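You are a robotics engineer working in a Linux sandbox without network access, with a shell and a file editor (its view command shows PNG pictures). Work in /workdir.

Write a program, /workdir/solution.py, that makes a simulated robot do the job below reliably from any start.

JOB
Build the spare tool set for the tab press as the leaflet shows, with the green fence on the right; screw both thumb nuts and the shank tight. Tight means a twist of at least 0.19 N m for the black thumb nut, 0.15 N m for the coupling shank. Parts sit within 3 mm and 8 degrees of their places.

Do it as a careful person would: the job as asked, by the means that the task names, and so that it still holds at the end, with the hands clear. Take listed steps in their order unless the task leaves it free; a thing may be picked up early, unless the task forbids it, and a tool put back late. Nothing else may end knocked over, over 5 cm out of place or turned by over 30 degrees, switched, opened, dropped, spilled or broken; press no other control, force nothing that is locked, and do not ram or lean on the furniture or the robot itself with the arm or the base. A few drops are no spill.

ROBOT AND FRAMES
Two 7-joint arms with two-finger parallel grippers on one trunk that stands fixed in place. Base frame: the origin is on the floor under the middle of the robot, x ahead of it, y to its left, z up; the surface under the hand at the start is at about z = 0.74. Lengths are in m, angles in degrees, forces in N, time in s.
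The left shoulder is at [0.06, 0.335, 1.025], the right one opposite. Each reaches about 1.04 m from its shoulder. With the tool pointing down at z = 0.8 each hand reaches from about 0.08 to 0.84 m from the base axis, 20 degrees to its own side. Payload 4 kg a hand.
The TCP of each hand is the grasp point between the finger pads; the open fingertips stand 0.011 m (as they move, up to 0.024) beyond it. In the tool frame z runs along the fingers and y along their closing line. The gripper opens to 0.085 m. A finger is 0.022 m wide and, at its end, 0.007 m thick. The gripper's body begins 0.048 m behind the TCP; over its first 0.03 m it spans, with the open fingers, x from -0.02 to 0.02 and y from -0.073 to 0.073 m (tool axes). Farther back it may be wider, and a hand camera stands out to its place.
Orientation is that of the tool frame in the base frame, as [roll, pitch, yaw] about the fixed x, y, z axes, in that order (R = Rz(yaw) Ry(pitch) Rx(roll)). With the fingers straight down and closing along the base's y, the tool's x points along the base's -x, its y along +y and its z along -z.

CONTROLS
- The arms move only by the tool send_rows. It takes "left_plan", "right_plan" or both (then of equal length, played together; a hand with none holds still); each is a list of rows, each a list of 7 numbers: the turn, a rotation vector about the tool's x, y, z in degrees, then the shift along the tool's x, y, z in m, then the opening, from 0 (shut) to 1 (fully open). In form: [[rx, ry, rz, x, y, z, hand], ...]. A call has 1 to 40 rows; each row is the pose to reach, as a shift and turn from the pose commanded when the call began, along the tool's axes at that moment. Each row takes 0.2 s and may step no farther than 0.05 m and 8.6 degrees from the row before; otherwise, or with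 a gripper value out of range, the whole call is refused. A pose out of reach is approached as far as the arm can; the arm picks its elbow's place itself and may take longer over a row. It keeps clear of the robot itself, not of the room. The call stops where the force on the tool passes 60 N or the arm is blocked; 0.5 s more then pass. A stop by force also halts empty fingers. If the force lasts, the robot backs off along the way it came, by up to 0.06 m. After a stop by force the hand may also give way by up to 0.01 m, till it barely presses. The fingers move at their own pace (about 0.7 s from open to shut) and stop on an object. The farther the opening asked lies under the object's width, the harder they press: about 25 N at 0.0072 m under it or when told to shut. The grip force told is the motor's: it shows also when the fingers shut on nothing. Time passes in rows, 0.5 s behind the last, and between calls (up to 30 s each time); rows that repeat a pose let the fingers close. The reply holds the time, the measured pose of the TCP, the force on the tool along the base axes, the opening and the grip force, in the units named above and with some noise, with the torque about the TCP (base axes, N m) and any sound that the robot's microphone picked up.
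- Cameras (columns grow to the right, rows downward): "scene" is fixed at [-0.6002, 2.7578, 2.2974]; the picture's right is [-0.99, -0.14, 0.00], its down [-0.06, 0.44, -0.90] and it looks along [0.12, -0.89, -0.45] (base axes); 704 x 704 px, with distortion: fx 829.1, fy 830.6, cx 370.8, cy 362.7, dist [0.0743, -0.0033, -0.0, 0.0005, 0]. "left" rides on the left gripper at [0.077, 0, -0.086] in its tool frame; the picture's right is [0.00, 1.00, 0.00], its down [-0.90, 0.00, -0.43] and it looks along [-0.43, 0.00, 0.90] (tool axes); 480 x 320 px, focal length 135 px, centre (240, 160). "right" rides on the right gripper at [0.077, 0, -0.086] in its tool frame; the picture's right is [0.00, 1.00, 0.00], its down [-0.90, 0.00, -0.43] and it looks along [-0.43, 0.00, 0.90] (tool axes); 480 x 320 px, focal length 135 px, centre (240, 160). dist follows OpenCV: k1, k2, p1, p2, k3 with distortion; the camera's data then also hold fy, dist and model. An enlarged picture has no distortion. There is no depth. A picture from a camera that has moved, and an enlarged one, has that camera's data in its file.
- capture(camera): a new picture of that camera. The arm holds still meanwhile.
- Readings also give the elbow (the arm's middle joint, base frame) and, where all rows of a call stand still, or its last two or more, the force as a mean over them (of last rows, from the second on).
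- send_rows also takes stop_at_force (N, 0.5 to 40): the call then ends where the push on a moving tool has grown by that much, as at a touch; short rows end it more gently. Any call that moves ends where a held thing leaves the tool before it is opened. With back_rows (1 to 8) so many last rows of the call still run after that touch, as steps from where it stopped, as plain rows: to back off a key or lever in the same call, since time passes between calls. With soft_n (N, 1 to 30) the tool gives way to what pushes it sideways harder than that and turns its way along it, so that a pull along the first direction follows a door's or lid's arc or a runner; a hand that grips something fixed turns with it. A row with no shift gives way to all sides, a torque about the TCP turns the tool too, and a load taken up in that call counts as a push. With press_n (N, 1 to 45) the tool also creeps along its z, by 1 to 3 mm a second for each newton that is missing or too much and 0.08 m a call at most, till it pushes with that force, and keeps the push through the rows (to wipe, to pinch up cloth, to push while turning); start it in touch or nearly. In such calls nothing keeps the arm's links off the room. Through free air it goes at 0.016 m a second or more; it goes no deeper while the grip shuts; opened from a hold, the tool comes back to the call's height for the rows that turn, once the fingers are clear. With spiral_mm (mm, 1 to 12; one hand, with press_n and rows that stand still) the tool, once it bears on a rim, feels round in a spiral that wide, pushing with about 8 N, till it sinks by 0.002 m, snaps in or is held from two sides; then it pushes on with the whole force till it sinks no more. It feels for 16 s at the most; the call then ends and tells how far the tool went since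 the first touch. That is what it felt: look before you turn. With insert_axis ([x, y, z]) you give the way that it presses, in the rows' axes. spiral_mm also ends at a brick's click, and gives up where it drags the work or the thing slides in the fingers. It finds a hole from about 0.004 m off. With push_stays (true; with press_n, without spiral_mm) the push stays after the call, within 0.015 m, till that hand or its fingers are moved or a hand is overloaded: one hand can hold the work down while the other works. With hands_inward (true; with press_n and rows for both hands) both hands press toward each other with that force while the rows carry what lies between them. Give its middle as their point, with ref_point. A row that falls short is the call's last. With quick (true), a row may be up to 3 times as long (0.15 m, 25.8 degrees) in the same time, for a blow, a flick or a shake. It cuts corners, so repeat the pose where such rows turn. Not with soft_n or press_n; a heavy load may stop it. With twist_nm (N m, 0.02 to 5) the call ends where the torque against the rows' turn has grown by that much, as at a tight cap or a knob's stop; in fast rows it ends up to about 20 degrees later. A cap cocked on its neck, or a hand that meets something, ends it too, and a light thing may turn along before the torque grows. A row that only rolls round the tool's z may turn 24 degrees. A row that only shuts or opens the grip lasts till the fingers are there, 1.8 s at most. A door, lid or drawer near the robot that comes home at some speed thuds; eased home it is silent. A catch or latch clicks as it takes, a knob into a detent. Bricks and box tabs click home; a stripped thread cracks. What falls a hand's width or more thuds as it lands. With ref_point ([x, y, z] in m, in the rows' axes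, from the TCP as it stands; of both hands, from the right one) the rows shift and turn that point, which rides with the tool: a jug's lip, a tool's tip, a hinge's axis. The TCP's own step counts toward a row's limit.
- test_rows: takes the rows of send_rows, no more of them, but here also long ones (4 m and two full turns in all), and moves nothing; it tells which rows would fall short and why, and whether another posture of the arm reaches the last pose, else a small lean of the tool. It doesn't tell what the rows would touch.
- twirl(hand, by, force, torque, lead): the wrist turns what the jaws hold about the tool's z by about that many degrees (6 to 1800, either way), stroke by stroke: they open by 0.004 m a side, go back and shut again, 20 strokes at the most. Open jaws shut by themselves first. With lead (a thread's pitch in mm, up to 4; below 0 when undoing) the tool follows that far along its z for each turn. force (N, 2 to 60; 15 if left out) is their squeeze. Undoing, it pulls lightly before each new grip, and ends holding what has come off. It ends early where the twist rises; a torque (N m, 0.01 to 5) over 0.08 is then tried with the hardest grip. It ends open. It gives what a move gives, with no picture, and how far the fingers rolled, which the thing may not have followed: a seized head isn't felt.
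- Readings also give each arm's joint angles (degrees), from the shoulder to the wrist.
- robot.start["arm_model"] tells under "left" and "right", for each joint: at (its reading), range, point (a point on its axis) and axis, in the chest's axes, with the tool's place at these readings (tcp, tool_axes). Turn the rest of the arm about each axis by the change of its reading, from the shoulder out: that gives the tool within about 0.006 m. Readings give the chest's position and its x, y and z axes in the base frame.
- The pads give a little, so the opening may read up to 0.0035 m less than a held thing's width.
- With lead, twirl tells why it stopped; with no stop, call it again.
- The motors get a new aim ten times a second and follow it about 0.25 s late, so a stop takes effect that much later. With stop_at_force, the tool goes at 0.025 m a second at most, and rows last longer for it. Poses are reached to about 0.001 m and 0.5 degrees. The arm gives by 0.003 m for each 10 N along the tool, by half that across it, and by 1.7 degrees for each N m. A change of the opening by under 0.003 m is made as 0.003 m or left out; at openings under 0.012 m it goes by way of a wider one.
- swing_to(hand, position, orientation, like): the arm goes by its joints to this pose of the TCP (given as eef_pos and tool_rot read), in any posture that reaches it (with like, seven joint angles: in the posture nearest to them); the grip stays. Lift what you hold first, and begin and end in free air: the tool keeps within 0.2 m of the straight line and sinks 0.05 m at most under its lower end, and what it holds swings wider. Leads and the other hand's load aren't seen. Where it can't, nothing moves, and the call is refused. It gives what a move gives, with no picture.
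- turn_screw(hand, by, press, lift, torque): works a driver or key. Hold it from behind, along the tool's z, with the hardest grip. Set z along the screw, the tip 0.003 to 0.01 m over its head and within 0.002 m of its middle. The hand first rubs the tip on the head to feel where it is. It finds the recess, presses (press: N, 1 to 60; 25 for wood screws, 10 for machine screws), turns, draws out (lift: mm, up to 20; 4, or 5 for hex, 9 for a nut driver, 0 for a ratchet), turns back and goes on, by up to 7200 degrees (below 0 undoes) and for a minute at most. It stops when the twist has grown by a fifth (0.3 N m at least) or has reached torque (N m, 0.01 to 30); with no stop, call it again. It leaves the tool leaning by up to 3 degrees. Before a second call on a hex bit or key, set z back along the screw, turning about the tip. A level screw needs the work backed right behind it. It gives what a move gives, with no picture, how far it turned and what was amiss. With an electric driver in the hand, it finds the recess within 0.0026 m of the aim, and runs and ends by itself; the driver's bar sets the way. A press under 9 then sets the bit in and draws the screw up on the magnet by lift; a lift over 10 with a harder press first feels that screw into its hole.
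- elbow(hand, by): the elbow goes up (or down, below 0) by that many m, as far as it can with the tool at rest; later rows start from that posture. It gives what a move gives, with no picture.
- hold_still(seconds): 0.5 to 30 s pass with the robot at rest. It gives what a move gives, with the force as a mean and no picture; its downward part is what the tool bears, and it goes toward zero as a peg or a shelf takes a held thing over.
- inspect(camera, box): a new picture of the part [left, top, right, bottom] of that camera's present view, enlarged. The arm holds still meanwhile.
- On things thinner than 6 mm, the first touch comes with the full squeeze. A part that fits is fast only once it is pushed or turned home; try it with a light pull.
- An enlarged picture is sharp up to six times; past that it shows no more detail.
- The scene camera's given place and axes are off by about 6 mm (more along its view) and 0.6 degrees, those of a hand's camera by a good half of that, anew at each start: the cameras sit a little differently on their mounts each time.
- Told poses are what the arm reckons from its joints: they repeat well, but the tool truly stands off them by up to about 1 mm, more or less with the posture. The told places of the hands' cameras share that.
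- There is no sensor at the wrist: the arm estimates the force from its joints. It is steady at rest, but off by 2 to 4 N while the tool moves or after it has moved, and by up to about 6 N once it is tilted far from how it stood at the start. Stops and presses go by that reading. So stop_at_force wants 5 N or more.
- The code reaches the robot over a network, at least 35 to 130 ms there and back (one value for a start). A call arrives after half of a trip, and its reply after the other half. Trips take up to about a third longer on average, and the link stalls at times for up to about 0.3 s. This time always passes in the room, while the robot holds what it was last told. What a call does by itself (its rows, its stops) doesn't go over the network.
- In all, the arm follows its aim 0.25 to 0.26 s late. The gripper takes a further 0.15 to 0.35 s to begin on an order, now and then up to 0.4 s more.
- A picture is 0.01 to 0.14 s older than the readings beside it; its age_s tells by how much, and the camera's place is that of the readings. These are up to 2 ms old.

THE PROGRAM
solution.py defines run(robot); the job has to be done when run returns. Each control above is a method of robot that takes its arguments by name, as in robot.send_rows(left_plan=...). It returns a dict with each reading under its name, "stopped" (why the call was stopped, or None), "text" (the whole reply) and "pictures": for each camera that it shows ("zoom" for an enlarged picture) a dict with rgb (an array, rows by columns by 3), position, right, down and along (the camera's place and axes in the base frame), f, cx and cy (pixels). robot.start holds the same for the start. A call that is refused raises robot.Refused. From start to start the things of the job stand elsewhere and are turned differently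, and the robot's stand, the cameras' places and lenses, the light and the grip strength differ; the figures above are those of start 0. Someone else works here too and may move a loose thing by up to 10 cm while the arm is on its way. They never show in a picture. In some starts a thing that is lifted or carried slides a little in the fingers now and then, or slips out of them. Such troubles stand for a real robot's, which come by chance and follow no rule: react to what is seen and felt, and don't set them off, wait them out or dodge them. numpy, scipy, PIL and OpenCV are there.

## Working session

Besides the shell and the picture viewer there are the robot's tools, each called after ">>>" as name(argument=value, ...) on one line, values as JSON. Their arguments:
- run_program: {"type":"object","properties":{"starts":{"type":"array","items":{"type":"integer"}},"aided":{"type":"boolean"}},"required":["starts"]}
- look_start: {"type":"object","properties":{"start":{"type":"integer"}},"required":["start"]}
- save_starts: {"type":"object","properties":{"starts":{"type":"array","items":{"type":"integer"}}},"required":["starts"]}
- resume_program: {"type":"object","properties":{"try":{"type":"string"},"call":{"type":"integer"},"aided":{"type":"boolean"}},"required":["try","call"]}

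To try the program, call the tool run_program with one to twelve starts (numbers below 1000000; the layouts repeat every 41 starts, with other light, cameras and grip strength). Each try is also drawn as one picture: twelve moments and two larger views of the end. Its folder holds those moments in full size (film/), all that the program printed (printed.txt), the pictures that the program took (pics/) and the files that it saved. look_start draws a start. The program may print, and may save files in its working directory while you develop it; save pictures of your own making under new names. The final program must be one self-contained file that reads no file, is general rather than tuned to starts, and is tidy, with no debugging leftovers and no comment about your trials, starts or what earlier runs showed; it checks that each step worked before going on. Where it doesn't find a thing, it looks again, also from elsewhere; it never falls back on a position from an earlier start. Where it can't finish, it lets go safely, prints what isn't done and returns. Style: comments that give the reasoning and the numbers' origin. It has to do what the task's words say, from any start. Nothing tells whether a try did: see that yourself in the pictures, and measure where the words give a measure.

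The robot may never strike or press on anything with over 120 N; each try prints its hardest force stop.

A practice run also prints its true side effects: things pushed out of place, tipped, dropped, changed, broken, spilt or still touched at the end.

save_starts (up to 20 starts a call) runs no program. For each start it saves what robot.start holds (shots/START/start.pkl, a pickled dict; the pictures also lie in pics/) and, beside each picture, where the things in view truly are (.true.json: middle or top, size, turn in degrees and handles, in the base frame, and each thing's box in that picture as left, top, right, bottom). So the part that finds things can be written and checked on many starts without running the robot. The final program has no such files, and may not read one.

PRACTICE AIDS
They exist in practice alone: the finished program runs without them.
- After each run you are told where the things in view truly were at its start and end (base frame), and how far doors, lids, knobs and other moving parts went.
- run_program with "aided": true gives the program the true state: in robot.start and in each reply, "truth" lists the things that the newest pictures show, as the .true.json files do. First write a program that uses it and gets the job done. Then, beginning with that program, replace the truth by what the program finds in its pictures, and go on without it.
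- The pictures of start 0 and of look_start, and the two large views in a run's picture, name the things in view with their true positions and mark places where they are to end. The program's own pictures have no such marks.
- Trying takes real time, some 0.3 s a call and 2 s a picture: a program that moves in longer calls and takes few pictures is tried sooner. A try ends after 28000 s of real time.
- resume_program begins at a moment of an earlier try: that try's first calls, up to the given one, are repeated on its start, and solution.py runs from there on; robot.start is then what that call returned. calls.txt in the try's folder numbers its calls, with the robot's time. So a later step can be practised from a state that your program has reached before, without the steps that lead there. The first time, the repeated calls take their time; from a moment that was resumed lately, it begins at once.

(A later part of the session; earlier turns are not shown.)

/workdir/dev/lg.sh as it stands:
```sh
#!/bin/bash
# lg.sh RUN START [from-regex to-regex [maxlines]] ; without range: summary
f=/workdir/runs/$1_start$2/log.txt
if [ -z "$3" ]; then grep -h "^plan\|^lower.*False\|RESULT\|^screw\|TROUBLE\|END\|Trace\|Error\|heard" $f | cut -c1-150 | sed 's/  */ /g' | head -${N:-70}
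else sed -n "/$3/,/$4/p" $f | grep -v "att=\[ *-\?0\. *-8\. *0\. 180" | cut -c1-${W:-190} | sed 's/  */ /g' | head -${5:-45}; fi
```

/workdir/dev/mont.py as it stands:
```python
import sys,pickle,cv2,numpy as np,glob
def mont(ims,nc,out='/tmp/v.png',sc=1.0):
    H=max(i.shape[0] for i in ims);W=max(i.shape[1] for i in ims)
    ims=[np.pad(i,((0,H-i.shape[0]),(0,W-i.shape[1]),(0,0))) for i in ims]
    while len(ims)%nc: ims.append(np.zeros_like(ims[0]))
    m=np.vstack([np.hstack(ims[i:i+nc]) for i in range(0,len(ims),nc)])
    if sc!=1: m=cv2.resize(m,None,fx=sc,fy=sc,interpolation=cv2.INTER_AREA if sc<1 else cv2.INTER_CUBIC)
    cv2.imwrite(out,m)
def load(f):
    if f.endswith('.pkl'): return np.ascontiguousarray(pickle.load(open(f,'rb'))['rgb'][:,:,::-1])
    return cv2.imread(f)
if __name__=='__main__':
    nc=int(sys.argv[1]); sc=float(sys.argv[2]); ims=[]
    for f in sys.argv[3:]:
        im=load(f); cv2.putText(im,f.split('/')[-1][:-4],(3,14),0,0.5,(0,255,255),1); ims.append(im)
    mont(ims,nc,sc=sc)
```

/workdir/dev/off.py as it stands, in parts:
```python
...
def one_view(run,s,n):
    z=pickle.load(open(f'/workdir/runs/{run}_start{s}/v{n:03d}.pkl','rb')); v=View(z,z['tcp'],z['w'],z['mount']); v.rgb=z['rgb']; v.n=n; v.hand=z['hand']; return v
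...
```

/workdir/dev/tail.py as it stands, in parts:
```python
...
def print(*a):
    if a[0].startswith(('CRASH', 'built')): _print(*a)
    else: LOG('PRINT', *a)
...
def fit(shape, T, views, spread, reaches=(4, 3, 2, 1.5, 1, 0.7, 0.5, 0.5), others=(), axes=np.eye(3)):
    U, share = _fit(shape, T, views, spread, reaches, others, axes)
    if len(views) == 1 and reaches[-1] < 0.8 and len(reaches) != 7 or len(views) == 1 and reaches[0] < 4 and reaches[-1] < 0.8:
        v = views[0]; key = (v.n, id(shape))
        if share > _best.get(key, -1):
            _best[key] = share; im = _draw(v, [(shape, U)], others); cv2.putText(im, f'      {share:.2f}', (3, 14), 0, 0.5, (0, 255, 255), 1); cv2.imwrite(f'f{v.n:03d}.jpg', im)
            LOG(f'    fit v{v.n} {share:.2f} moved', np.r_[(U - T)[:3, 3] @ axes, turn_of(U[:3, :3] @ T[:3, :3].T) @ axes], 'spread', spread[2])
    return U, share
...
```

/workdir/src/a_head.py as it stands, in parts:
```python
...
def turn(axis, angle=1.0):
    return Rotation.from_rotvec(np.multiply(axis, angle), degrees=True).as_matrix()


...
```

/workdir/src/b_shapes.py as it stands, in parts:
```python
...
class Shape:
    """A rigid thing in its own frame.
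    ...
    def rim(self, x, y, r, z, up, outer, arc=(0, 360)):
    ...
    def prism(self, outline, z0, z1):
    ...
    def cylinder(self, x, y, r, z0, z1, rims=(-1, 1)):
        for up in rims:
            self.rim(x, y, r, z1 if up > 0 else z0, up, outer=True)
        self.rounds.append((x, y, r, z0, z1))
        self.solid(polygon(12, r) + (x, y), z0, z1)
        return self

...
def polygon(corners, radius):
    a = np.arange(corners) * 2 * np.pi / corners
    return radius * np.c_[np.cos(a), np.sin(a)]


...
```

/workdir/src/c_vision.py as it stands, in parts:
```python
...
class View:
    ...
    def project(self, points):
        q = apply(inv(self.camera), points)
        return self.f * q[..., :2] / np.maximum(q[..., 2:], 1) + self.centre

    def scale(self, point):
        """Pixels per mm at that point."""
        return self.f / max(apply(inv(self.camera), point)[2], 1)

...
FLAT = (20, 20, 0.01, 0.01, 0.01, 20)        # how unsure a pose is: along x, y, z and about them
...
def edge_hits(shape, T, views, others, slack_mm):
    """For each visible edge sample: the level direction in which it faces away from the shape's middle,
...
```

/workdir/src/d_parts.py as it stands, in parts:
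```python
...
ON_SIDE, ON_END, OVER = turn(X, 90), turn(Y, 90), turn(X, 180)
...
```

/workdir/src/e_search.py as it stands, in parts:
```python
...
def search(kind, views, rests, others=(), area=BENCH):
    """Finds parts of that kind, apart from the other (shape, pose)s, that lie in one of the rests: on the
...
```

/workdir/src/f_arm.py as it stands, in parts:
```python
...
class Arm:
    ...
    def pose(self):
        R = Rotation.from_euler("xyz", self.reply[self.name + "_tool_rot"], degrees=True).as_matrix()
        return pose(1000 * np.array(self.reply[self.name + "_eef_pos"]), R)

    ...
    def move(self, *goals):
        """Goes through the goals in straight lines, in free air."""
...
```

```bash
cd /workdir; for s in 43 44 45 51 52 55; do echo == $s; W=140 dev/lg.sh 021 $s 'STEP 15' 'STEP 16' 4000 | grep "^plan\|merit v\|TROUBLE\|^ shank\|truth\|^lower\|see_held\|RESULT" | cut -c1-125 | head -14; done
```

```text
== 43
plan [5s] === 15 shank c22.0 aside=1 from [ 724. -290. 752.] r [ 0. -0. 0. 219.] w24 skew 0 to [490. -43. 769.] [ -0. 0. 0. 2
 merit v437 shank 0.65 at [ 723.2 -289.5 752.2] up 90 moved 0.5
 merit v440 shank 0.51 at [ 723.2 -289.6 752.2] up 90 moved 0.1
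see_held [1s] shank vs guess (tool axes) [0.07 0.12 0.11] [0.59 3.31 0.44] True
plan [3s] === 15 shank c9.1 aside=1 from [490. -40. 752.] r [30. 14. -0. 86.] w24 skew 0 to [520. 2. 771.] [ 52. -30. 0. 240.
 merit v453 shank 0.49 at [491.4 -40.8 752.2] up 90 moved 1.6
 merit v456 shank 0.39 at [491.5 -40.8 752.2] up 90 moved 0.1
TROUBLE approach the fingers met something on their way to the shank
 shank [491. -40. 753.] yaw 1 up 94 m 0.53
plan [2s] === 15 shank c9.3 aside=1 from [491. -40. 753.] r [34. 11. -0. 87.] w24 skew 0 to [504. -54. 770.] [ 42. 42. -0. 31
 merit v497 shank 0.63 at [491.7 -41.1 752.5] up 93 moved 0.7
TROUBLE move the right arm fell short of its goal
 shank [492. -40. 751.] yaw 1 up 94 m 0.53
plan [3s] === 15 shank c9.5 aside=1 from [492. -40. 751.] r [35. 10. -0. 88.] w24 skew 0 to [505. -55. 771.] [ 42. 42. -0. 31
== 44
 shank [ 773. -183. 752.] yaw 79 up 90 m 0.55
plan [4s] === 15 shank c22.5 aside=1 from [ 773. -183. 752.] r [ -3. -15. 0. 169.] w24 skew 0 to [510. -61. 768.] [ 15. -0. 0
 merit v577 shank 0.62 at [ 772.8 -183.4 752.2] up 90 moved 0.5
 merit v580 shank 0.63 at [ 772.7 -183.8 752.2] up 90 moved 0.4
see_held [2s] shank vs guess (tool axes) [ 0.67 -0. -0.5 ] [-0.05 -0.67 -0.11] True
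plan [2s] === 15 shank c22.0 aside=1 from [510. -60. 752.] r [ 0. -0. 0. 270.] w24 skew 0 to [510. -57. 769.] [ -0. -0. 0. 27
 merit v592 shank 0.46 at [508.9 -60.5 752.2] up 90 moved 1.2
 merit v595 shank 0.61 at [508.9 -60.6 752.2] up 90 moved 0.0
see_held [1s] shank vs guess (tool axes) [-0.11 -0.01 -0.5 ] [-6.04 -2.73 -0.35] True
plan [3s] === 15 shank c22.0 aside=1 from [510. -60. 752.] r [ -0. -6. 0. 270.] w24 skew 0 to [510. -57. 769.] [ -0. -0. 0. 2
 merit v607 shank 0.50 at [509.9 -61.1 752.2] up 90 moved 1.1
 merit v610 shank 0.71 at [509.8 -61. 752.2] up 90 moved 0.2
see_held [1s] shank vs guess (tool axes) [ 0.1 0.03 -0.26] [-3.07 -0.48 -0.39] True
plan [2s] === 15 shank c22.0 aside=1 from [510. -60. 752.] r [ -0. -3. 0. 270.] w24 skew 0 to [510. -57. 769.] [ -0. -0. 0. 2
== 45
plan [2s] === 15 shank c7.6 aside=1 from [ 469. -328. 752.] r [-41. 18. 0. 246.] w24 skew 0 to [386. 14. 773.] [-43. -12. 0. 
 merit v509 shank 0.57 at [ 468.9 -328.4 752.2] up 90 moved 0.5
 merit v512 shank 0.37 at [ 469.2 -328.5 752.2] up 90 moved 0.3
TROUBLE move the right arm fell short of its goal
 shank [ 469. -328. 752.] yaw 156 up 90 m 0.60
plan [6s] === 15 shank c7.6 aside=1 from [ 469. -328. 752.] r [-41. 19. 0. 246.] w24 skew 0 to [386. 14. 773.] [-43. -12. 0. 
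 merit v553 shank 0.57 at [ 468.8 -329.2 752.2] up 90 moved 0.9
 merit v556 shank 0.37 at [ 468.9 -329.3 752.2] up 90 moved 0.2
see_held [1s] shank vs guess (tool axes) [-0.68 -0.36 0.29] [ 0.02 -0.37 0.07] True
plan [5s] === 15 shank c0.1 aside=0 from [390. -0. 756.] r [ -0. 0. 0. 195.] w24 skew 0 to [551. 15. 851.] [ -0. -0. 0. 174.]
 merit v568 shank 0.38 at [389.6 0.8 756. ] up 0 moved 0.9
 merit v571 shank 0.56 at [389.6 0.4 756. ] up 0 moved 0.4
see_held [1s] shank vs guess (tool axes) [ 0.22 0.08 -0.14] [-0. 0.36 -0.1 ] True
lower [7s] True off [ 0.28 -0.12 4.58]
== 51
plan [4s] === 15 shank c7.8 aside=1 from [ 730. -189. 752.] r [ 20. -22. 0. 42.] w24 skew 0 to [446. -15. 768.] [ 58. -16. 0.
 merit v531 shank 0.46 at [ 730.9 -189.1 752.2] up 90 moved 1.0
 merit v534 shank 0.40 at [ 730.9 -189. 752.2] up 90 moved 0.1
see_held [1s] shank vs guess (tool axes) [ 8.08 -0.31 -9.21] [-1.47 19.34 -1.63] True
plan [6s] === 15 shank c0.0 aside=0 from [450. 0. 756.] r [ 0. -0. 0. 165.] w24 skew 0 to [616. -18. 851.] [ 0. 0. -0. 275.]
 merit v547 shank 0.28 at [447.7 -7. 756. ] up 0 moved 7.4
TROUBLE approach the shank isn't seen where it was
 shank [447. -7. 757.] yaw 126 up 5 m 0.48
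plan [12s] === 15 shank c0.0 aside=0 from [447. -7. 757.] r [ -4. 3. 0. 185.] w24 skew 0 to [616. -18. 851.] [ 0. 0. -0. 110.
 merit v585 shank 0.56 at [444.7 -7.9 749.7] up 4 moved 7.4
 merit v588 shank 0.42 at [443.2 -9.5 750.5] up 6 moved 2.3
see_held [1s] shank vs guess (tool axes) [ 4.09 -0.09 -4.96] [-0.63 7.88 -0.33] True
lower [8s] True off [ 0.37 -0.07 5.77]
 merit v602 shank 0.60 at [616.9 -18.2 834.9] up 2
== 52
plan [2s] === 15 shank c22.0 aside=1 from [638. -22. 752.] r [ -0. 0. 0. 200.] w24 skew 0 to [430. -17. 769.] [ -0. -0. 0. 27
 merit v511 shank 0.58 at [637.6 -22.3 752.2] up 90 moved 0.7
 merit v514 shank 0.60 at [637.4 -22.5 752.2] up 90 moved 0.3
see_held [1s] shank vs guess (tool axes) [-0.59 0.01 -1.51] [ 0.7 -2.28 -0.03] True
plan [2s] === 15 shank c7.5 aside=1 from [430. -20. 752.] r [-30. 1. 0. 270.] w24 skew 0 to [426. -35. 768.] [ 58. -16. 0. 25
 merit v526 shank 0.53 at [431.6 -20.4 752.2] up 90 moved 1.6
 merit v529 shank 0.54 at [431.5 -20.5 752.2] up 90 moved 0.1
see_held [1s] shank vs guess (tool axes) [ 5.55 0.31 -5.74] [ 1. 15.46 2.04] True
plan [10s] === 15 shank c0.6 aside=0 from [430. -20. 756.] l [ 0. -0. 0. 165.] w24 skew 0 to [579. 124. 851.] [-0. -0. 0. 61.
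 merit v543 shank 0.22 at [429.1 -24.1 756. ] up 0 moved 4.2
TROUBLE approach the shank isn't seen where it was
 shank [430. -26. 758.] yaw 100 up 172 m 0.36
plan [4s] === 15 shank c25.6 aside=1 from [430. -26. 758.] r [ 10. 37. -0. 339.] w24 skew 0 to [430. -10. 765.] [-45. 0. 0. 2
 merit v598 shank 0.50 at [429.6 -23.8 759.6] up 179 moved 2.7
== 55
plan [6s] === 15 shank c8.1 aside=1 from [ 634. -182. 752.] l [-29. -52. 0. 151.] w24 skew 0 to [453. -10. 778.] [ 29. 8. -0.
 merit v433 shank 0.67 at [ 633.7 -181.2 752.2] up 90 moved 0.6
 merit v436 shank 0.54 at [ 633.4 -181. 752.2] up 90 moved 0.3
TROUBLE approach the fingers met something on their way to the shank
 shank [ 634. -182. 752.] yaw -119 up 90 m 0.58
plan [5s] === 15 shank c8.1 aside=1 from [ 634. -182. 752.] l [-29. -52. 0. 151.] w24 skew 0 to [453. -10. 778.] [ 29. 8. -0.
 merit v479 shank 0.68 at [ 633.5 -181.3 752.2] up 90 moved 0.6
 merit v482 shank 0.59 at [ 633.4 -181.1 752.2] up 90 moved 0.2
see_held [1s] shank vs guess (tool axes) [ 1.01 0.54 -0.39] [-0.19 0.24 2.6 ] True
plan [8s] === 15 shank c0.0 aside=0 from [450. 0. 756.] l [ -0. 0. 0. 193.] w24 skew 0 to [539. 77. 850.] [-0. -0. 0. 49.]
 merit v494 shank 0.25 at [449.4 -0.2 756. ] up 0 moved 0.7
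TROUBLE approach the shank isn't seen where it was
 shank [493. 87. 784.] yaw 157 up 63 m 0.30
TROUBLE plan no way is found to take the shank
```

```bash
cd /workdir; for s in 43 44 45 52 47; do echo == $s; grep -B3 "TROUBLE move" runs/021_start$s/log.txt | grep "#" | sed 's/  */ /g' | cut -c1-150 | head -6; done; echo; for s in 43 44 52 55 51; do echo == $s; grep -B4 "TROUBLE approach the fingers met" runs/021_start$s/log.txt | grep "#" | sed 's/  */ /g' | cut -c1-170 | head -6; done
```

```text
== 43
 #498 t=1231.0 (4.1s) r 10 p=[460.6 -72. 895.3] att=[ 36. -41. 0. 101.] w=38.1 F=[0.5, -1.6, 0.7] Mz=0.25 
 #537 t=1297.0 (2.5s) r 10 p=[459.7 -72.1 894.8] att=[ 36. -41. 0. 102.] w=38.1 F=[-0.2, -0.5, 1.2] Mz=0.09 
 #576 t=1363.9 (3.4s) r 10 p=[460.3 -72. 895. ] att=[ 36. -41. 0. 101.] w=38.1 F=[0.7, -1.3, 0.2] Mz=0.27 
 #615 t=1431.2 (3.1s) r 10 p=[460.6 -71.6 894.8] att=[ 36. -41. 0. 101.] w=38.1 F=[1.5, -1.3, 0.6] Mz=0.45 
 #654 t=1497.5 (3.6s) r 10 p=[461.3 -71.4 894.7] att=[ 36. -41. 0. 101.] w=38.1 F=[1.3, -1.0, 0.3] Mz=0.37 
 #737 t=1645.0 (5.3s) r 10 p=[460.3 -71.8 894.9] att=[ 36. -41. 0. 102.] w=38.1 F=[-0.3, -0.4, -0.6] Mz=0.17 
== 44
 #625 t=1447.5 (0.8s) r 2 p=[533.5 -57.3 895.6] att=[ 2. 37. -0. 269.] w=38.9 F=[-1.9, -1.4, -0.2] Mz=-0.27 
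 #753 t=1705.8 (1.4s) r 2 p=[535.6 -57.4 901.7] att=[ 1. 36. -0. 270.] w=38.9 F=[-2.4, -1.2, 1.2] Mz=-0.16 
== 45
 #514 t=1262.0 (1.9s) r 7 {'stop_at_force': 10} p=[ 499.7 -308.3 772.3] att=[-31. 51. 0. 266.] w=38.5 F=[-1.0, -1.8, 2.2] Mz=-0.03 STOP stopped in row
 #515 t=1263.0 (1.0s) r 2 p=[ 503.7 -305.6 774.5] att=[-31. 51. 0. 266.] w=38.5 F=[-0.3, -2.5, 0.7] Mz=-0.17 
== 52
 #676 t=1616.7 (2.4s) r 7 p=[444.1 11.5 893. ] att=[-35. 17. 0. 276.] w=38.0 F=[-2.7, 0.7, -1.2] Mz=0.64 
== 47
 #566 t=1462.4 (2.2s) l 3 p=[766.2 361.2 799.9] att=[ 0. -0. 0. 107.] w=3.8 F=[0.8, -0.4, -0.1] Mz=0.2 
 #567 t=1464.0 (1.9s) l 5 {'stop_at_force': 25} p=[766.3 361.6 825.5] att=[ 0. -0. 0. 107.] w=3.8 F=[-0.8, -1.4, -0.5] Mz=0.02 
 #568 t=1466.9 (5.9s) l 11 p=[588.9 151.9 900.8] att=[-0. -1. 0. 92.] w=3.8 F=[-0.8, 6.5, 24.2] Mz=0.08 
 #569 t=1468.5 (3.5s) l 5 {'stop_at_force': 25} p=[585.3 148.4 904.9] att=[-0. -0. 0. 91.] w=3.8 F=[-1.0, -0.8, -0.5] Mz=-0.09 
 #570 t=1470.8 (3.5s) l 8 p=[442.9 25.2 816.9] att=[ 0. 1. -0. 90.] w=3.8 F=[-0.6, -0.5, 0.4] Mz=0.11 

== 43
 #457 t=1161.8 (1.3s) r 2 p=[468.7 -71.1 793.3] att=[ 31. -26. 0. 98.] w=38.1 F=[0.7, -0.7, 0.8] Mz=0.12 
 #458 t=1163.9 (2.6s) r 7 {'stop_at_force': 10} p=[479.4 -56.7 772.8] att=[ 31. -26. 0. 98.] w=38.7 F=[-2.4, -4.3, 5.6] Mz=0.29 
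 #459 t=1164.9 (1.0s) r 2 p=[471.6 -68.4 788.9] att=[ 31. -26. 0. 98.] w=38.1 F=[0.9, -1.2, -0.7] Mz=0.25 
 #696 t=1573.5 (2.6s) r 6 p=[470.9 -73.7 791.3] att=[ 35. -25. 0. 96.] w=38.1 F=[0.0, 0.2, -0.1] Mz=0.05 
 #697 t=1575.6 (1.9s) r 6 {'stop_at_force': 10} p=[479.8 -59.6 773.3] att=[ 35. -25. 0. 96.] w=38.1 F=[-0.5, -0.5, 1.3] Mz=0.12 STOP stopped in row
 #698 t=1576.6 (1.5s) r 2 p=[470.6 -74. 791.4] att=[ 35. -25. 0. 96.] w=38.1 F=[-0.3, -0.5, 0.3] Mz=0.12 
== 44
 #900 t=1957.5 (2.6s) r 6 p=[545.7 -55.7 780.8] att=[ 6. 40. -0. 268.] w=39.2 F=[-3.9, -1.0, 0.7] Mz=-0.24 
 #901 t=1959.3 (2.0s) r 7 {'stop_at_force': 10} p=[536.1 -55.6 774.6] att=[ 7. 39. -0. 268.] w=39.2 F=[-2.0, -1.9, 2.2] Mz=-0.2 STOP stopped in row
 #902 t=1960.3 (1.2s) r 2 p=[555.4 -55. 788.3] att=[ 8. 38. -0. 267.] w=39.2 F=[-1.9, -1.2, 1.7] Mz=-0.18 
== 52
 #619 t=1486.5 (2.2s) l 6 p=[401.8 -48.2 781.3] att=[ 34. -39. 0. 104.] w=38.9 F=[-2.4, 1.8, 2.4] Mz=-0.41 
 #620 t=1488.2 (1.5s) l 7 {'stop_at_force': 10} p=[410.2 -41.2 774.5] att=[ 34. -40. 0. 104.] w=38.3 F=[-2.0, 1.4, 2.4] Mz=-0.47 STOP stopped in row
 #621 t=1489.2 (0.8s) l 2 p=[394.2 -54.4 789. ] att=[ 34. -40. 0. 104.] w=38.9 F=[-2.7, 2.7, 1.9] Mz=-0.71 
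== 55
 #437 t=1113.1 (2.7s) l 8 p=[ 600.7 -142.4 773.8] att=[-53. -44. 0. 179.] w=38.4 F=[-1.1, 1.4, 3.9] Mz=0.08 
 #438 t=1114.2 (1.0s) l 6 {'stop_at_force': 10} p=[ 602.2 -143. 773.7] att=[-53. -44. 0. 179.] w=38.4 F=[1.1, 0.9, 0.0] Mz=-0.22 STOP stopped in row
 #439 t=1115.1 (1.1s) l 2 p=[ 587.2 -124.9 782.9] att=[-53. -44. 0. 179.] w=38.4 F=[0.8, 0.6, -1.0] Mz=-0.3 
 #804 t=1899.6 (2.4s) r 7 p=[470.1 -26.2 779.7] att=[ 57. 33. -0. 203.] w=38.4 F=[0.6, 0.4, 2.6] Mz=0.13 
 #805 t=1901.3 (2.2s) r 6 {'stop_at_force': 10} p=[463.8 -14.3 775.5] att=[ 56. 33. -0. 203.] w=38.0 F=[-1.0, -0.9, 5.6] Mz=-0.06 STOP stopped in row
 #806 t=1902.2 (1.3s) r 2 p=[475.7 -35.2 783.8] att=[ 57. 33. -0. 203.] w=38.4 F=[0.1, -0.3, 2.8] Mz=0.0 
== 51
 #175 t=316.2 (0.8s) r 2 p=[750.8 -67.8 805.1] att=[ -9. -21. 0. 330.] w=24.5 F=[0.3, 0.6, -1.1] Mz=0.02 
 #176 t=318.0 (1.7s) r 7 {'stop_at_force': 10} p=[760.9 -71.9 791.7] att=[ -9. -21. 0. 330.] w=23.4 F=[1.6, -0.3, -0.5] Mz=-0.08 STOP stopped in row
 #177 t=318.9 (0.8s) r 2 p=[750.9 -67.8 815.6] att=[ -8. -22. 0. 330.] w=24.1 F=[0.1, -1.0, 0.0] Mz=0.0 
```

```bash
cd /workdir; python3 dev/mont.py 3 0.9 runs/021_start52/f795.jpg runs/021_start54/f535.jpg runs/021_start47/f573.jpg runs/021_start42/f539.jpg runs/021_start55/f494.jpg runs/021_start52/f543.jpg $(ls runs/021_start51/f5[34]*.jpg | sed -n 3,4p) $(ls runs/021_start52/f53*.jpg | head -1); ls runs/021_start51/f5[34]*.jpg runs/021_start52/f53*.jpg
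```

```text
runs/021_start51/f531.jpg
runs/021_start51/f534.jpg
runs/021_start51/f541.jpg
runs/021_start51/f547.jpg
runs/021_start52/f535.jpg
```

View /tmp/v.png

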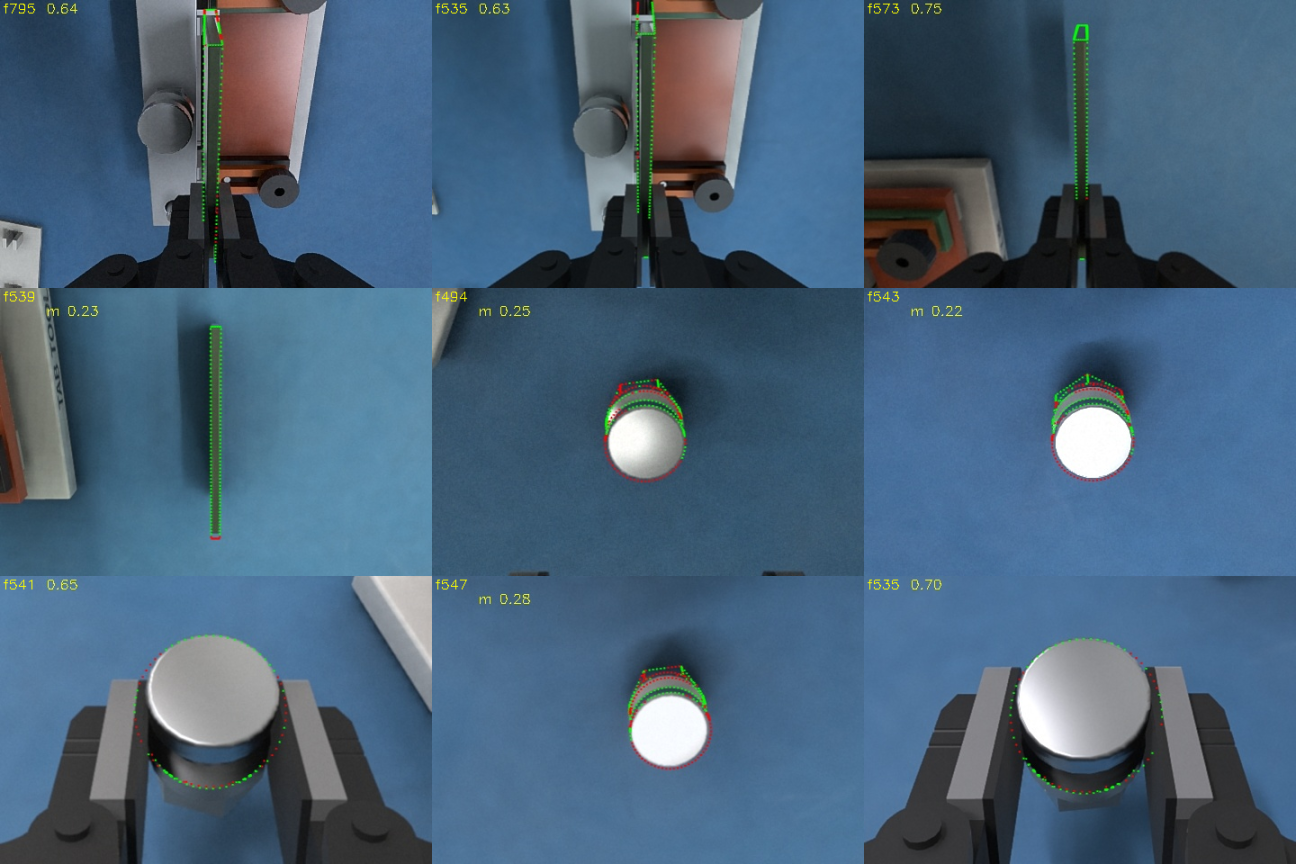

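```bash
cd /workdir
W=150 dev/lg.sh 021 44 'STEP 14' 'STEP 15' 400 | grep "^plan\|merit v\|TROUBLE\|^ ram\|truth\|^lower\|see_held\|RESULT"; echo; W=210 dev/lg.sh 021 51 'STEP 15' 'STEP 16' 4000 | grep "RESULT\|twirl\|^screw\|TROUBLE" | sed 's/p=.*Mz=[-0-9.]*//; s/q=\[.*\]//' | cut -c1-170 | head -24; echo; grep -h "^see_held" runs/021*/log.txt | sed 's/[][]/ /g; s/  */ /g' | awk '{n=NF; x=$(n-6);y=$(n-5);z=$(n-4);a=$(n-3);b=$(n-2);c=$(n-1); if (x*x+z*z>4 || b*b>16) print $3,$4,x,y,z,"|",a,b,c,$n}' | grep -v "^shank\|^guard"; grep -h "^see_held" runs/021*/log.txt | wc -l; grep -h "RESULT" runs/021*/log.txt | grep -v None | awk '{k=$4; m=$NF; if(!(k in lo)||m<lo[k])lo[k]=m; s[k]+=m; n[k]++} END{for(k in lo) printf "%s min %.2f mean %.2f; ", k, lo[k], s[k]/n[k]}'
```

```text
plan [1s] === 14 ram plate c0.5 aside=0 from [331. -1. 762.] l [-0. 2. 0. 90.] w28 skew 0 to [560. 119. 826.] [-0. 0. 0. 84.]
 merit v492 ram plate 0.65 at [331.2 -1.1 761.1] up 1 moved 0.9
 merit v495 ram plate 0.56 at [331.2 -1. 761. ] up 0 moved 0.1
TROUBLE play the left arm was stopped in row 7 (left hand): the held thing left the tool; the commanded pose is now the measured one
 ram plate [438. 44. 755.] yaw -92 up 45 m 0.56
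 truth ram plate [432, 44, 756] yaw -93.0 tilt 45
 merit v539 ram plate 0.19 at [561.8 118.1 808.3] up 1
see_placed [3s] RESULT ram plate h=-0.4 merit 0.19

TROUBLE approach the shank isn't seen where it was
see_placed [2s] RESULT shank h=2.8 merit 0.60
 #605 t=1444.7 (122.2s) r twirl {'by': 1080, 'torque': 0.3, 'lead': 1.25}  
screw [131s] False
see_placed [2s] RESULT shank h=0.1 merit 0.59
 #614 t=1522.4 (141.6s) r twirl {'by': 1080, 'torque': 0.3, 'lead': 1.25}   STOP it turns too har
screw [152s] False
see_placed [2s] RESULT shank h=-2.8 merit 0.59
 #623 t=1578.7 (90.1s) r twirl {'by': 1080, 'torque': 0.3, 'lead': 1.25}   STOP it turns too har
screw [107s] False
see_placed [3s] RESULT shank h=-2.6 merit 0.54
 #632 t=1655.3 (160.9s) r twirl {'by': 1080, 'torque': 0.3, 'lead': 1.25}  
screw [173s] False
see_placed [2s] RESULT shank h=-2.3 merit 0.62
 #641 t=1728.0 (138.4s) r twirl {'by': 1080, 'torque': 0.3, 'lead': 1.25}  
screw [148s] False
see_placed [2s] RESULT shank h=-1.2 merit 0.59
 #650 t=1800.1 (121.5s) r twirl {'by': 1080, 'torque': 0.3, 'lead': 1.25}  
screw [132s] False
see_placed [2s] RESULT shank h=-0.3 merit 0.52
 #659 t=1872.5 (139.8s) r twirl {'by': 1080, 'torque': 0.3, 'lead': 1.25}  
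screw [149s] False
see_placed [2s] RESULT shank h=-0.7 merit 0.55
 #668 t=1942.7 (125.5s) r twirl {'by': 1080, 'torque': 0.3, 'lead': 1.25}  

ram plate -0.61 -0.08 3.11 | 0.21 0.15 -0.52 True
ram plate 0.05 -1.21 2.26 | 0.74 -0.54 -0.08 True
ram plate -3.17 -1.68 2.73 | 1.09 -0.21 1.41 True
ram plate -1.84 0.22 8.68 | 0.11 16.45 0.51 True
sleeve vs -0.74 0.02 5.14 | -0.05 -0.2 -0.03 True
sleeve vs -0.47 0.14 12.3 | -1.03 -1.28 0.12 True
anvil vs -0.64 0.18 1.9 | -0.21 1.25 -0.14 True
end stop -0.18 -0.08 3.2 | -0.04 -0.29 -0.2 True
slotted clamp -0.89 -0.08 4.38 | -0.47 -0.05 0.18 True
251
side min 0.82 mean 0.84; end min 0.76 mean 0.82; guard min 0.61 mean 0.70; shank min 0.43 mean 0.58; bed min 0.74 mean 0.81; anvil min 0.39 mean 0.78; thumb min 0.71 mean 0.81; riser min 0.57 mean 0.73; ram min 0.19 mean 0.54; slotted min 0.79 mean 0.82; insulator min 0.71 mean 0.77; sleeve min 0.60 mean 0.68; 
```

```bash
cd /workdir; sed -n '/STEP 15/,/STEP 16/p' runs/021_start51/log.txt | grep -A1 "twirl" | grep -v "^--" | sed 's/q=\[[^]]*\]//; s/  */ /g; s/att=\[[^]]*\]//' | cut -c1-330 | grep "twirl\||" | head -40; echo; sed -n '/STEP 15/,/STEP 16/p' runs/021_start49/log.txt | grep -A1 "twirl" | sed 's/q=\[[^]]*\]//; s/  */ /g; s/att=\[[^]]*\]//' | cut -c1-330 | grep "twirl\||"
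```

```text
 #605 t=1444.7 (122.2s) r twirl {'by': 1080, 'torque': 0.3, 'lead': 1.25} p=[616.3 -18.2 852.3]  w=38.1 F=[-1.0, 0.4, 0.3] Mz=0.04 
 | fingers rolled: 790.0 | strokes: 5
 #614 t=1522.4 (141.6s) r twirl {'by': 1080, 'torque': 0.3, 'lead': 1.25} p=[616.5 -18.9 850.5]  w=38.1 F=[-1.2, -0.5, 0.2] Mz=0.11 STOP it turns too hard, or the strokes slip, at about 0.28 N m
 | fingers rolled: 642.0 | strokes: 6 | stopped: it turns too hard, or the strokes slip, at about 0.28 N m
 #623 t=1578.7 (90.1s) r twirl {'by': 1080, 'torque': 0.3, 'lead': 1.25} p=[616.4 -18.3 848.9]  w=38.1 F=[-1.0, 0.3, -1.5] Mz=0.11 STOP it turns too hard, or the strokes slip, at about 0.29 N m
 | fingers rolled: 185.0 | strokes: 5 | stopped: it turns too hard, or the strokes slip, at about 0.29 N m
 #632 t=1655.3 (160.9s) r twirl {'by': 1080, 'torque': 0.3, 'lead': 1.25} p=[615.9 -19.1 849.2]  w=38.1 F=[0.0, 0.0, -1.0] Mz=0.1 
 | fingers rolled: 610.0 | strokes: 4
 #641 t=1728.0 (138.4s) r twirl {'by': 1080, 'torque': 0.3, 'lead': 1.25} p=[616.9 -17.4 849.7]  w=38.1 F=[-0.9, 1.7, -0.7] Mz=0.05 
 | fingers rolled: 610.0 | strokes: 4
 #650 t=1800.1 (121.5s) r twirl {'by': 1080, 'torque': 0.3, 'lead': 1.25} p=[617.2 -17.4 849.8]  w=38.1 F=[-0.8, 0.7, -0.4] Mz=0.0 
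 | fingers rolled: 610.0 | strokes: 4
 #659 t=1872.5 (139.8s) r twirl {'by': 1080, 'torque': 0.3, 'lead': 1.25} p=[615.8 -18.5 850.7]  w=38.1 F=[-1.0, 0.9, -0.1] Mz=-0.02 
 | fingers rolled: 610.0 | strokes: 4
 #668 t=1942.7 (125.5s) r twirl {'by': 1080, 'torque': 0.3, 'lead': 1.25} p=[615.8 -18.8 851. ]  w=38.1 F=[-0.9, -0.2, -0.4] Mz=0.07 
 | fingers rolled: 610.0 | strokes: 4
 #727 t=2126.3 (118.7s) r twirl {'by': 1080, 'torque': 0.3, 'lead': 1.25} p=[616.1 -18.7 850.6]  w=38.1 F=[0.5, 1.5, 0.7] Mz=0.24 
 | fingers rolled: 610.0 | strokes: 4
 #736 t=2196.2 (123.0s) r twirl {'by': 1080, 'torque': 0.3, 'lead': 1.25} p=[616.7 -17.6 849.1]  w=38.1 F=[-1.1, 0.1, 0.4] Mz=0.07 
 | fingers rolled: 610.0 | strokes: 4
 #745 t=2267.6 (131.2s) r twirl {'by': 1080, 'torque': 0.3, 'lead': 1.25} p=[617.6 -16.7 851.1]  w=38.1 F=[-1.5, -0.2, 0.1] Mz=0.01 
 | fingers rolled: 610.0 | strokes: 4
 #754 t=2340.3 (144.3s) r twirl {'by': 1080, 'torque': 0.3, 'lead': 1.25} p=[617.1 -18.1 851. ]  w=38.1 F=[-1.4, -0.3, 0.0] Mz=0.19 
 | fingers rolled: 610.0 | strokes: 4
 #763 t=2411.9 (134.0s) r twirl {'by': 1080, 'torque': 0.3, 'lead': 1.25} p=[615.6 -19.5 849.2]  w=38.1 F=[-1.5, -0.7, -0.4] Mz=0.19 
 | fingers rolled: 610.0 | strokes: 4
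 #772 t=2484.8 (130.3s) r twirl {'by': 1080, 'torque': 0.3, 'lead': 1.25} p=[616.4 -17.7 851.4]  w=38.1 F=[-0.9, 1.3, -0.6] Mz=0.15 
 | fingers rolled: 610.0 | strokes: 4
 #781 t=2556.7 (133.1s) r twirl {'by': 1080, 'torque': 0.3, 'lead': 1.25} p=[616.6 -17.9 851.5]  w=38.1 F=[-1.5, 1.6, -0.2] Mz=0.0 
 | fingers rolled: 610.0 | strokes: 4
 #790 t=2629.2 (139.9s) r twirl {'by': 1080, 'torque': 0.3, 'lead': 1.25} p=[616.1 -18.5 851. ]  w=38.1 F=[-1.2, 1.5, 0.1] Mz=0.01 
 | fingers rolled: 610.0 | strokes: 4
 #848 t=2775.7 (68.4s) r twirl {'by': 1080, 'torque': 0.3, 'lead': 1.25} p=[616.2 -19. 849.8]  w=38.1 F=[-0.9, 1.5, 0.9] Mz=0.11 STOP the twist at the wrist rose to the torque asked for
 | fingers rolled: 247.0 | strokes: 4 | stopped: the twist at the wrist rose to the torque asked for
 #849 t=2782.6 (15.1s) r twirl {'by': 60, 'torque': 0.44999999999999996, 'lead': 1.25} p=[616.6 -18.9 849.9]  w=38.1 F=[-2.3, 0.0, 1.1] Mz=0.08 
 | fingers rolled: 60.0 | strokes: 1

 #485 t=1260.3 (127.9s) l twirl {'by': 1080, 'torque': 0.3, 'lead': 1.25} p=[630.3 117.4 851.4]  w=37.6 F=[1.0, -1.1, -1.1] Mz=0.08 
 | fingers rolled: 840.0 | strokes: 6
 #494 t=1329.2 (102.7s) l twirl {'by': 1080, 'torque': 0.3, 'lead': 1.25} p=[630.3 116.7 851.5]  w=38.0 F=[-1.1, 0.3, -1.3] Mz=0.07 STOP the twist at the wrist rose to the torque asked for
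 | fingers rolled: 596.0 | strokes: 6 | stopped: the twist at the wrist rose to the torque asked for
 #495 t=1336.8 (17.3s) l twirl {'by': 60, 'torque': 0.44999999999999996, 'lead': 1.25} p=[630.6 116. 851.1]  w=37.6 F=[0.0, -0.9, -0.7] Mz=0.09 
 | fingers rolled: 60.0 | strokes: 1
```

```bash
cd /workdir/dev; cat > t28.py <<'EOF'
from off import *
ims=[]
for s,n,p,R in ((44,595,(508.9,-60.6,752.2),None),(52,514,(637.4,-22.5,752.2),None),(45,571,(389.6,0.4,756),None),(55,494,(449.4,-0.2,756),None),(51,602,(616.9,-18.2,834.9),None),(43,456,(491.5,-40.8,752.2),None)):
    v=one_view('021',s,n); c=v.project(np.array(p,float)); h=int(v.scale(np.array(p,float))*24)
    im=cv2.getRectSubPix(np.ascontiguousarray(v.rgb[:,:,::-1]),(2*h,2*h),tuple(map(float,c))); ims.append(cv2.resize(im,(420,420),interpolation=cv2.INTER_CUBIC))
cv2.imwrite('/tmp/v.png',np.vstack([np.hstack(ims[:3]),np.hstack(ims[3:])]))
EOF
python3 t28.py
```

```text
(no output)
```

View /tmp/v.png

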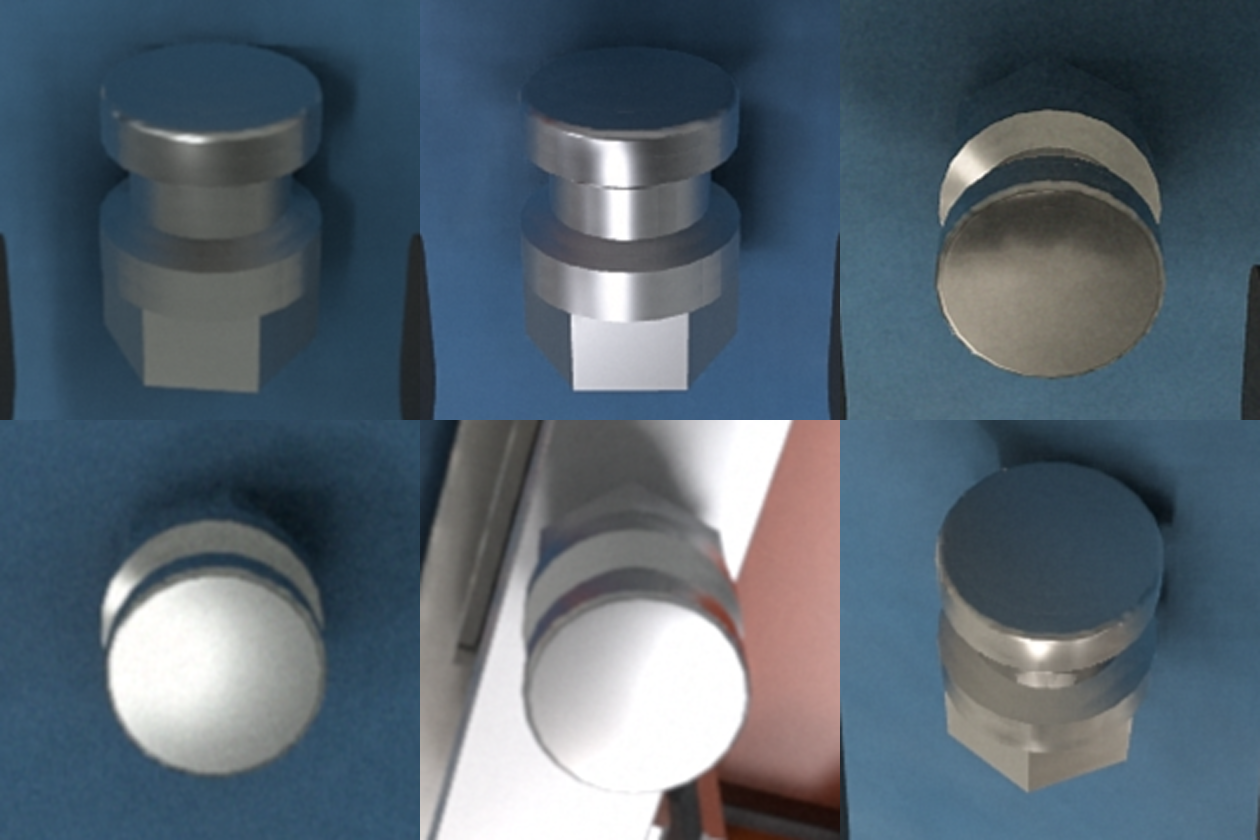

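```bash
cd /workdir/dev; cat > t29.py <<'EOF'
from off import *
cases=[]
for s in (42,43,44,45,47,49,51,52,54,55,56,57):
    L=[l for l in open(f'/workdir/runs/021_start{s}/log.txt') if re.search(r'merit v\d+ shank',l) and 'moved' in l]
    k={0:0,90:0}
    for l in L:
        m=re.search(r'v(\d+) shank ([\d.]+) at \[(.*)\] up (\d+)',l); n,mer,p,up=int(m[1]),float(m[2]),np.array(m[3].split(),float),int(m[4])
        if up in k and k[up]<(2 if up==0 else 1) and mer>0.2: k[up]+=1; cases.append((s,n,p,up))
def shape(rh,c,rc,top,rx,zc,zh,rg):
    sh=Shape(1.2).prism(polygon(6,rx),-16,-6).rim(0,0,4.2,-16,-1,outer=False)
    sh.cylinder(0,0,rc,-6,zc).cylinder(0,0,rg,2,8).cylinder(0,0,rh,zh,top-c,rims=(-1,)).rim(0,0,rh-c,top,1,outer=False)
    return sh
P=dict(rh=11.8,c=0.5,rc=12.3,top=15.4,rx=12.55,zc=0,zh=10,rg=9)
C=[]
sh=shape(**P)
for s,n,p,up in cases:
    v=one_view('021',s,n)
    seeds=[pose(p,turn(Z,a)) for a in (0,15,30,45)] if up==0 else [pose(p,turn(Z,a)@ON_SIDE) for a in range(0,360,20)]
    T,sc=max((fit(sh,T,[v],FLAT,(4,3,2,1.5,1,.7)) for T in seeds),key=lambda r:r[1]); C.append((v,T,up))
def score(P):
    sh=shape(**P); out=[]
    for v,T,up in C:
        T,_=fit(sh,T,[v],(2,2,.3,.5,.5,3),(1,.7,.5)); f,h=edge_hits(sh,T,[v],(),0.25); out.append((up,h.mean()))
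    out=np.array(out); return out[out[:,0]==0,1].mean()+out[out[:,0]>0,1].mean()
best=score(P); print(len(C),best)
for it in range(2):
  for k in P:
    for d in (0.3,-0.3):
        for _ in range(4):
            Q=dict(P); Q[k]=round(P[k]+d/(1+it),2)
            if Q['c']<0: break
            sc=score(Q)
            if sc>best: best,P=sc,Q
            else: break
  print(best,P,flush=True)
EOF
time python3 t29.py
```

```text
32 1.3837065462076612
1.4687772236157313 {'rh': 12.1, 'c': 0.5, 'rc': 12.6, 'top': 15.7, 'rx': 12.55, 'zc': 0, 'zh': 10, 'rg': 9}
1.522193844720995 {'rh': 11.95, 'c': 0.65, 'rc': 12.6, 'top': 15.85, 'rx': 12.55, 'zc': 0.15, 'zh': 10, 'rg': 9}
real	0m16.866s
user	0m16.925s
sys	0m0.064s
```

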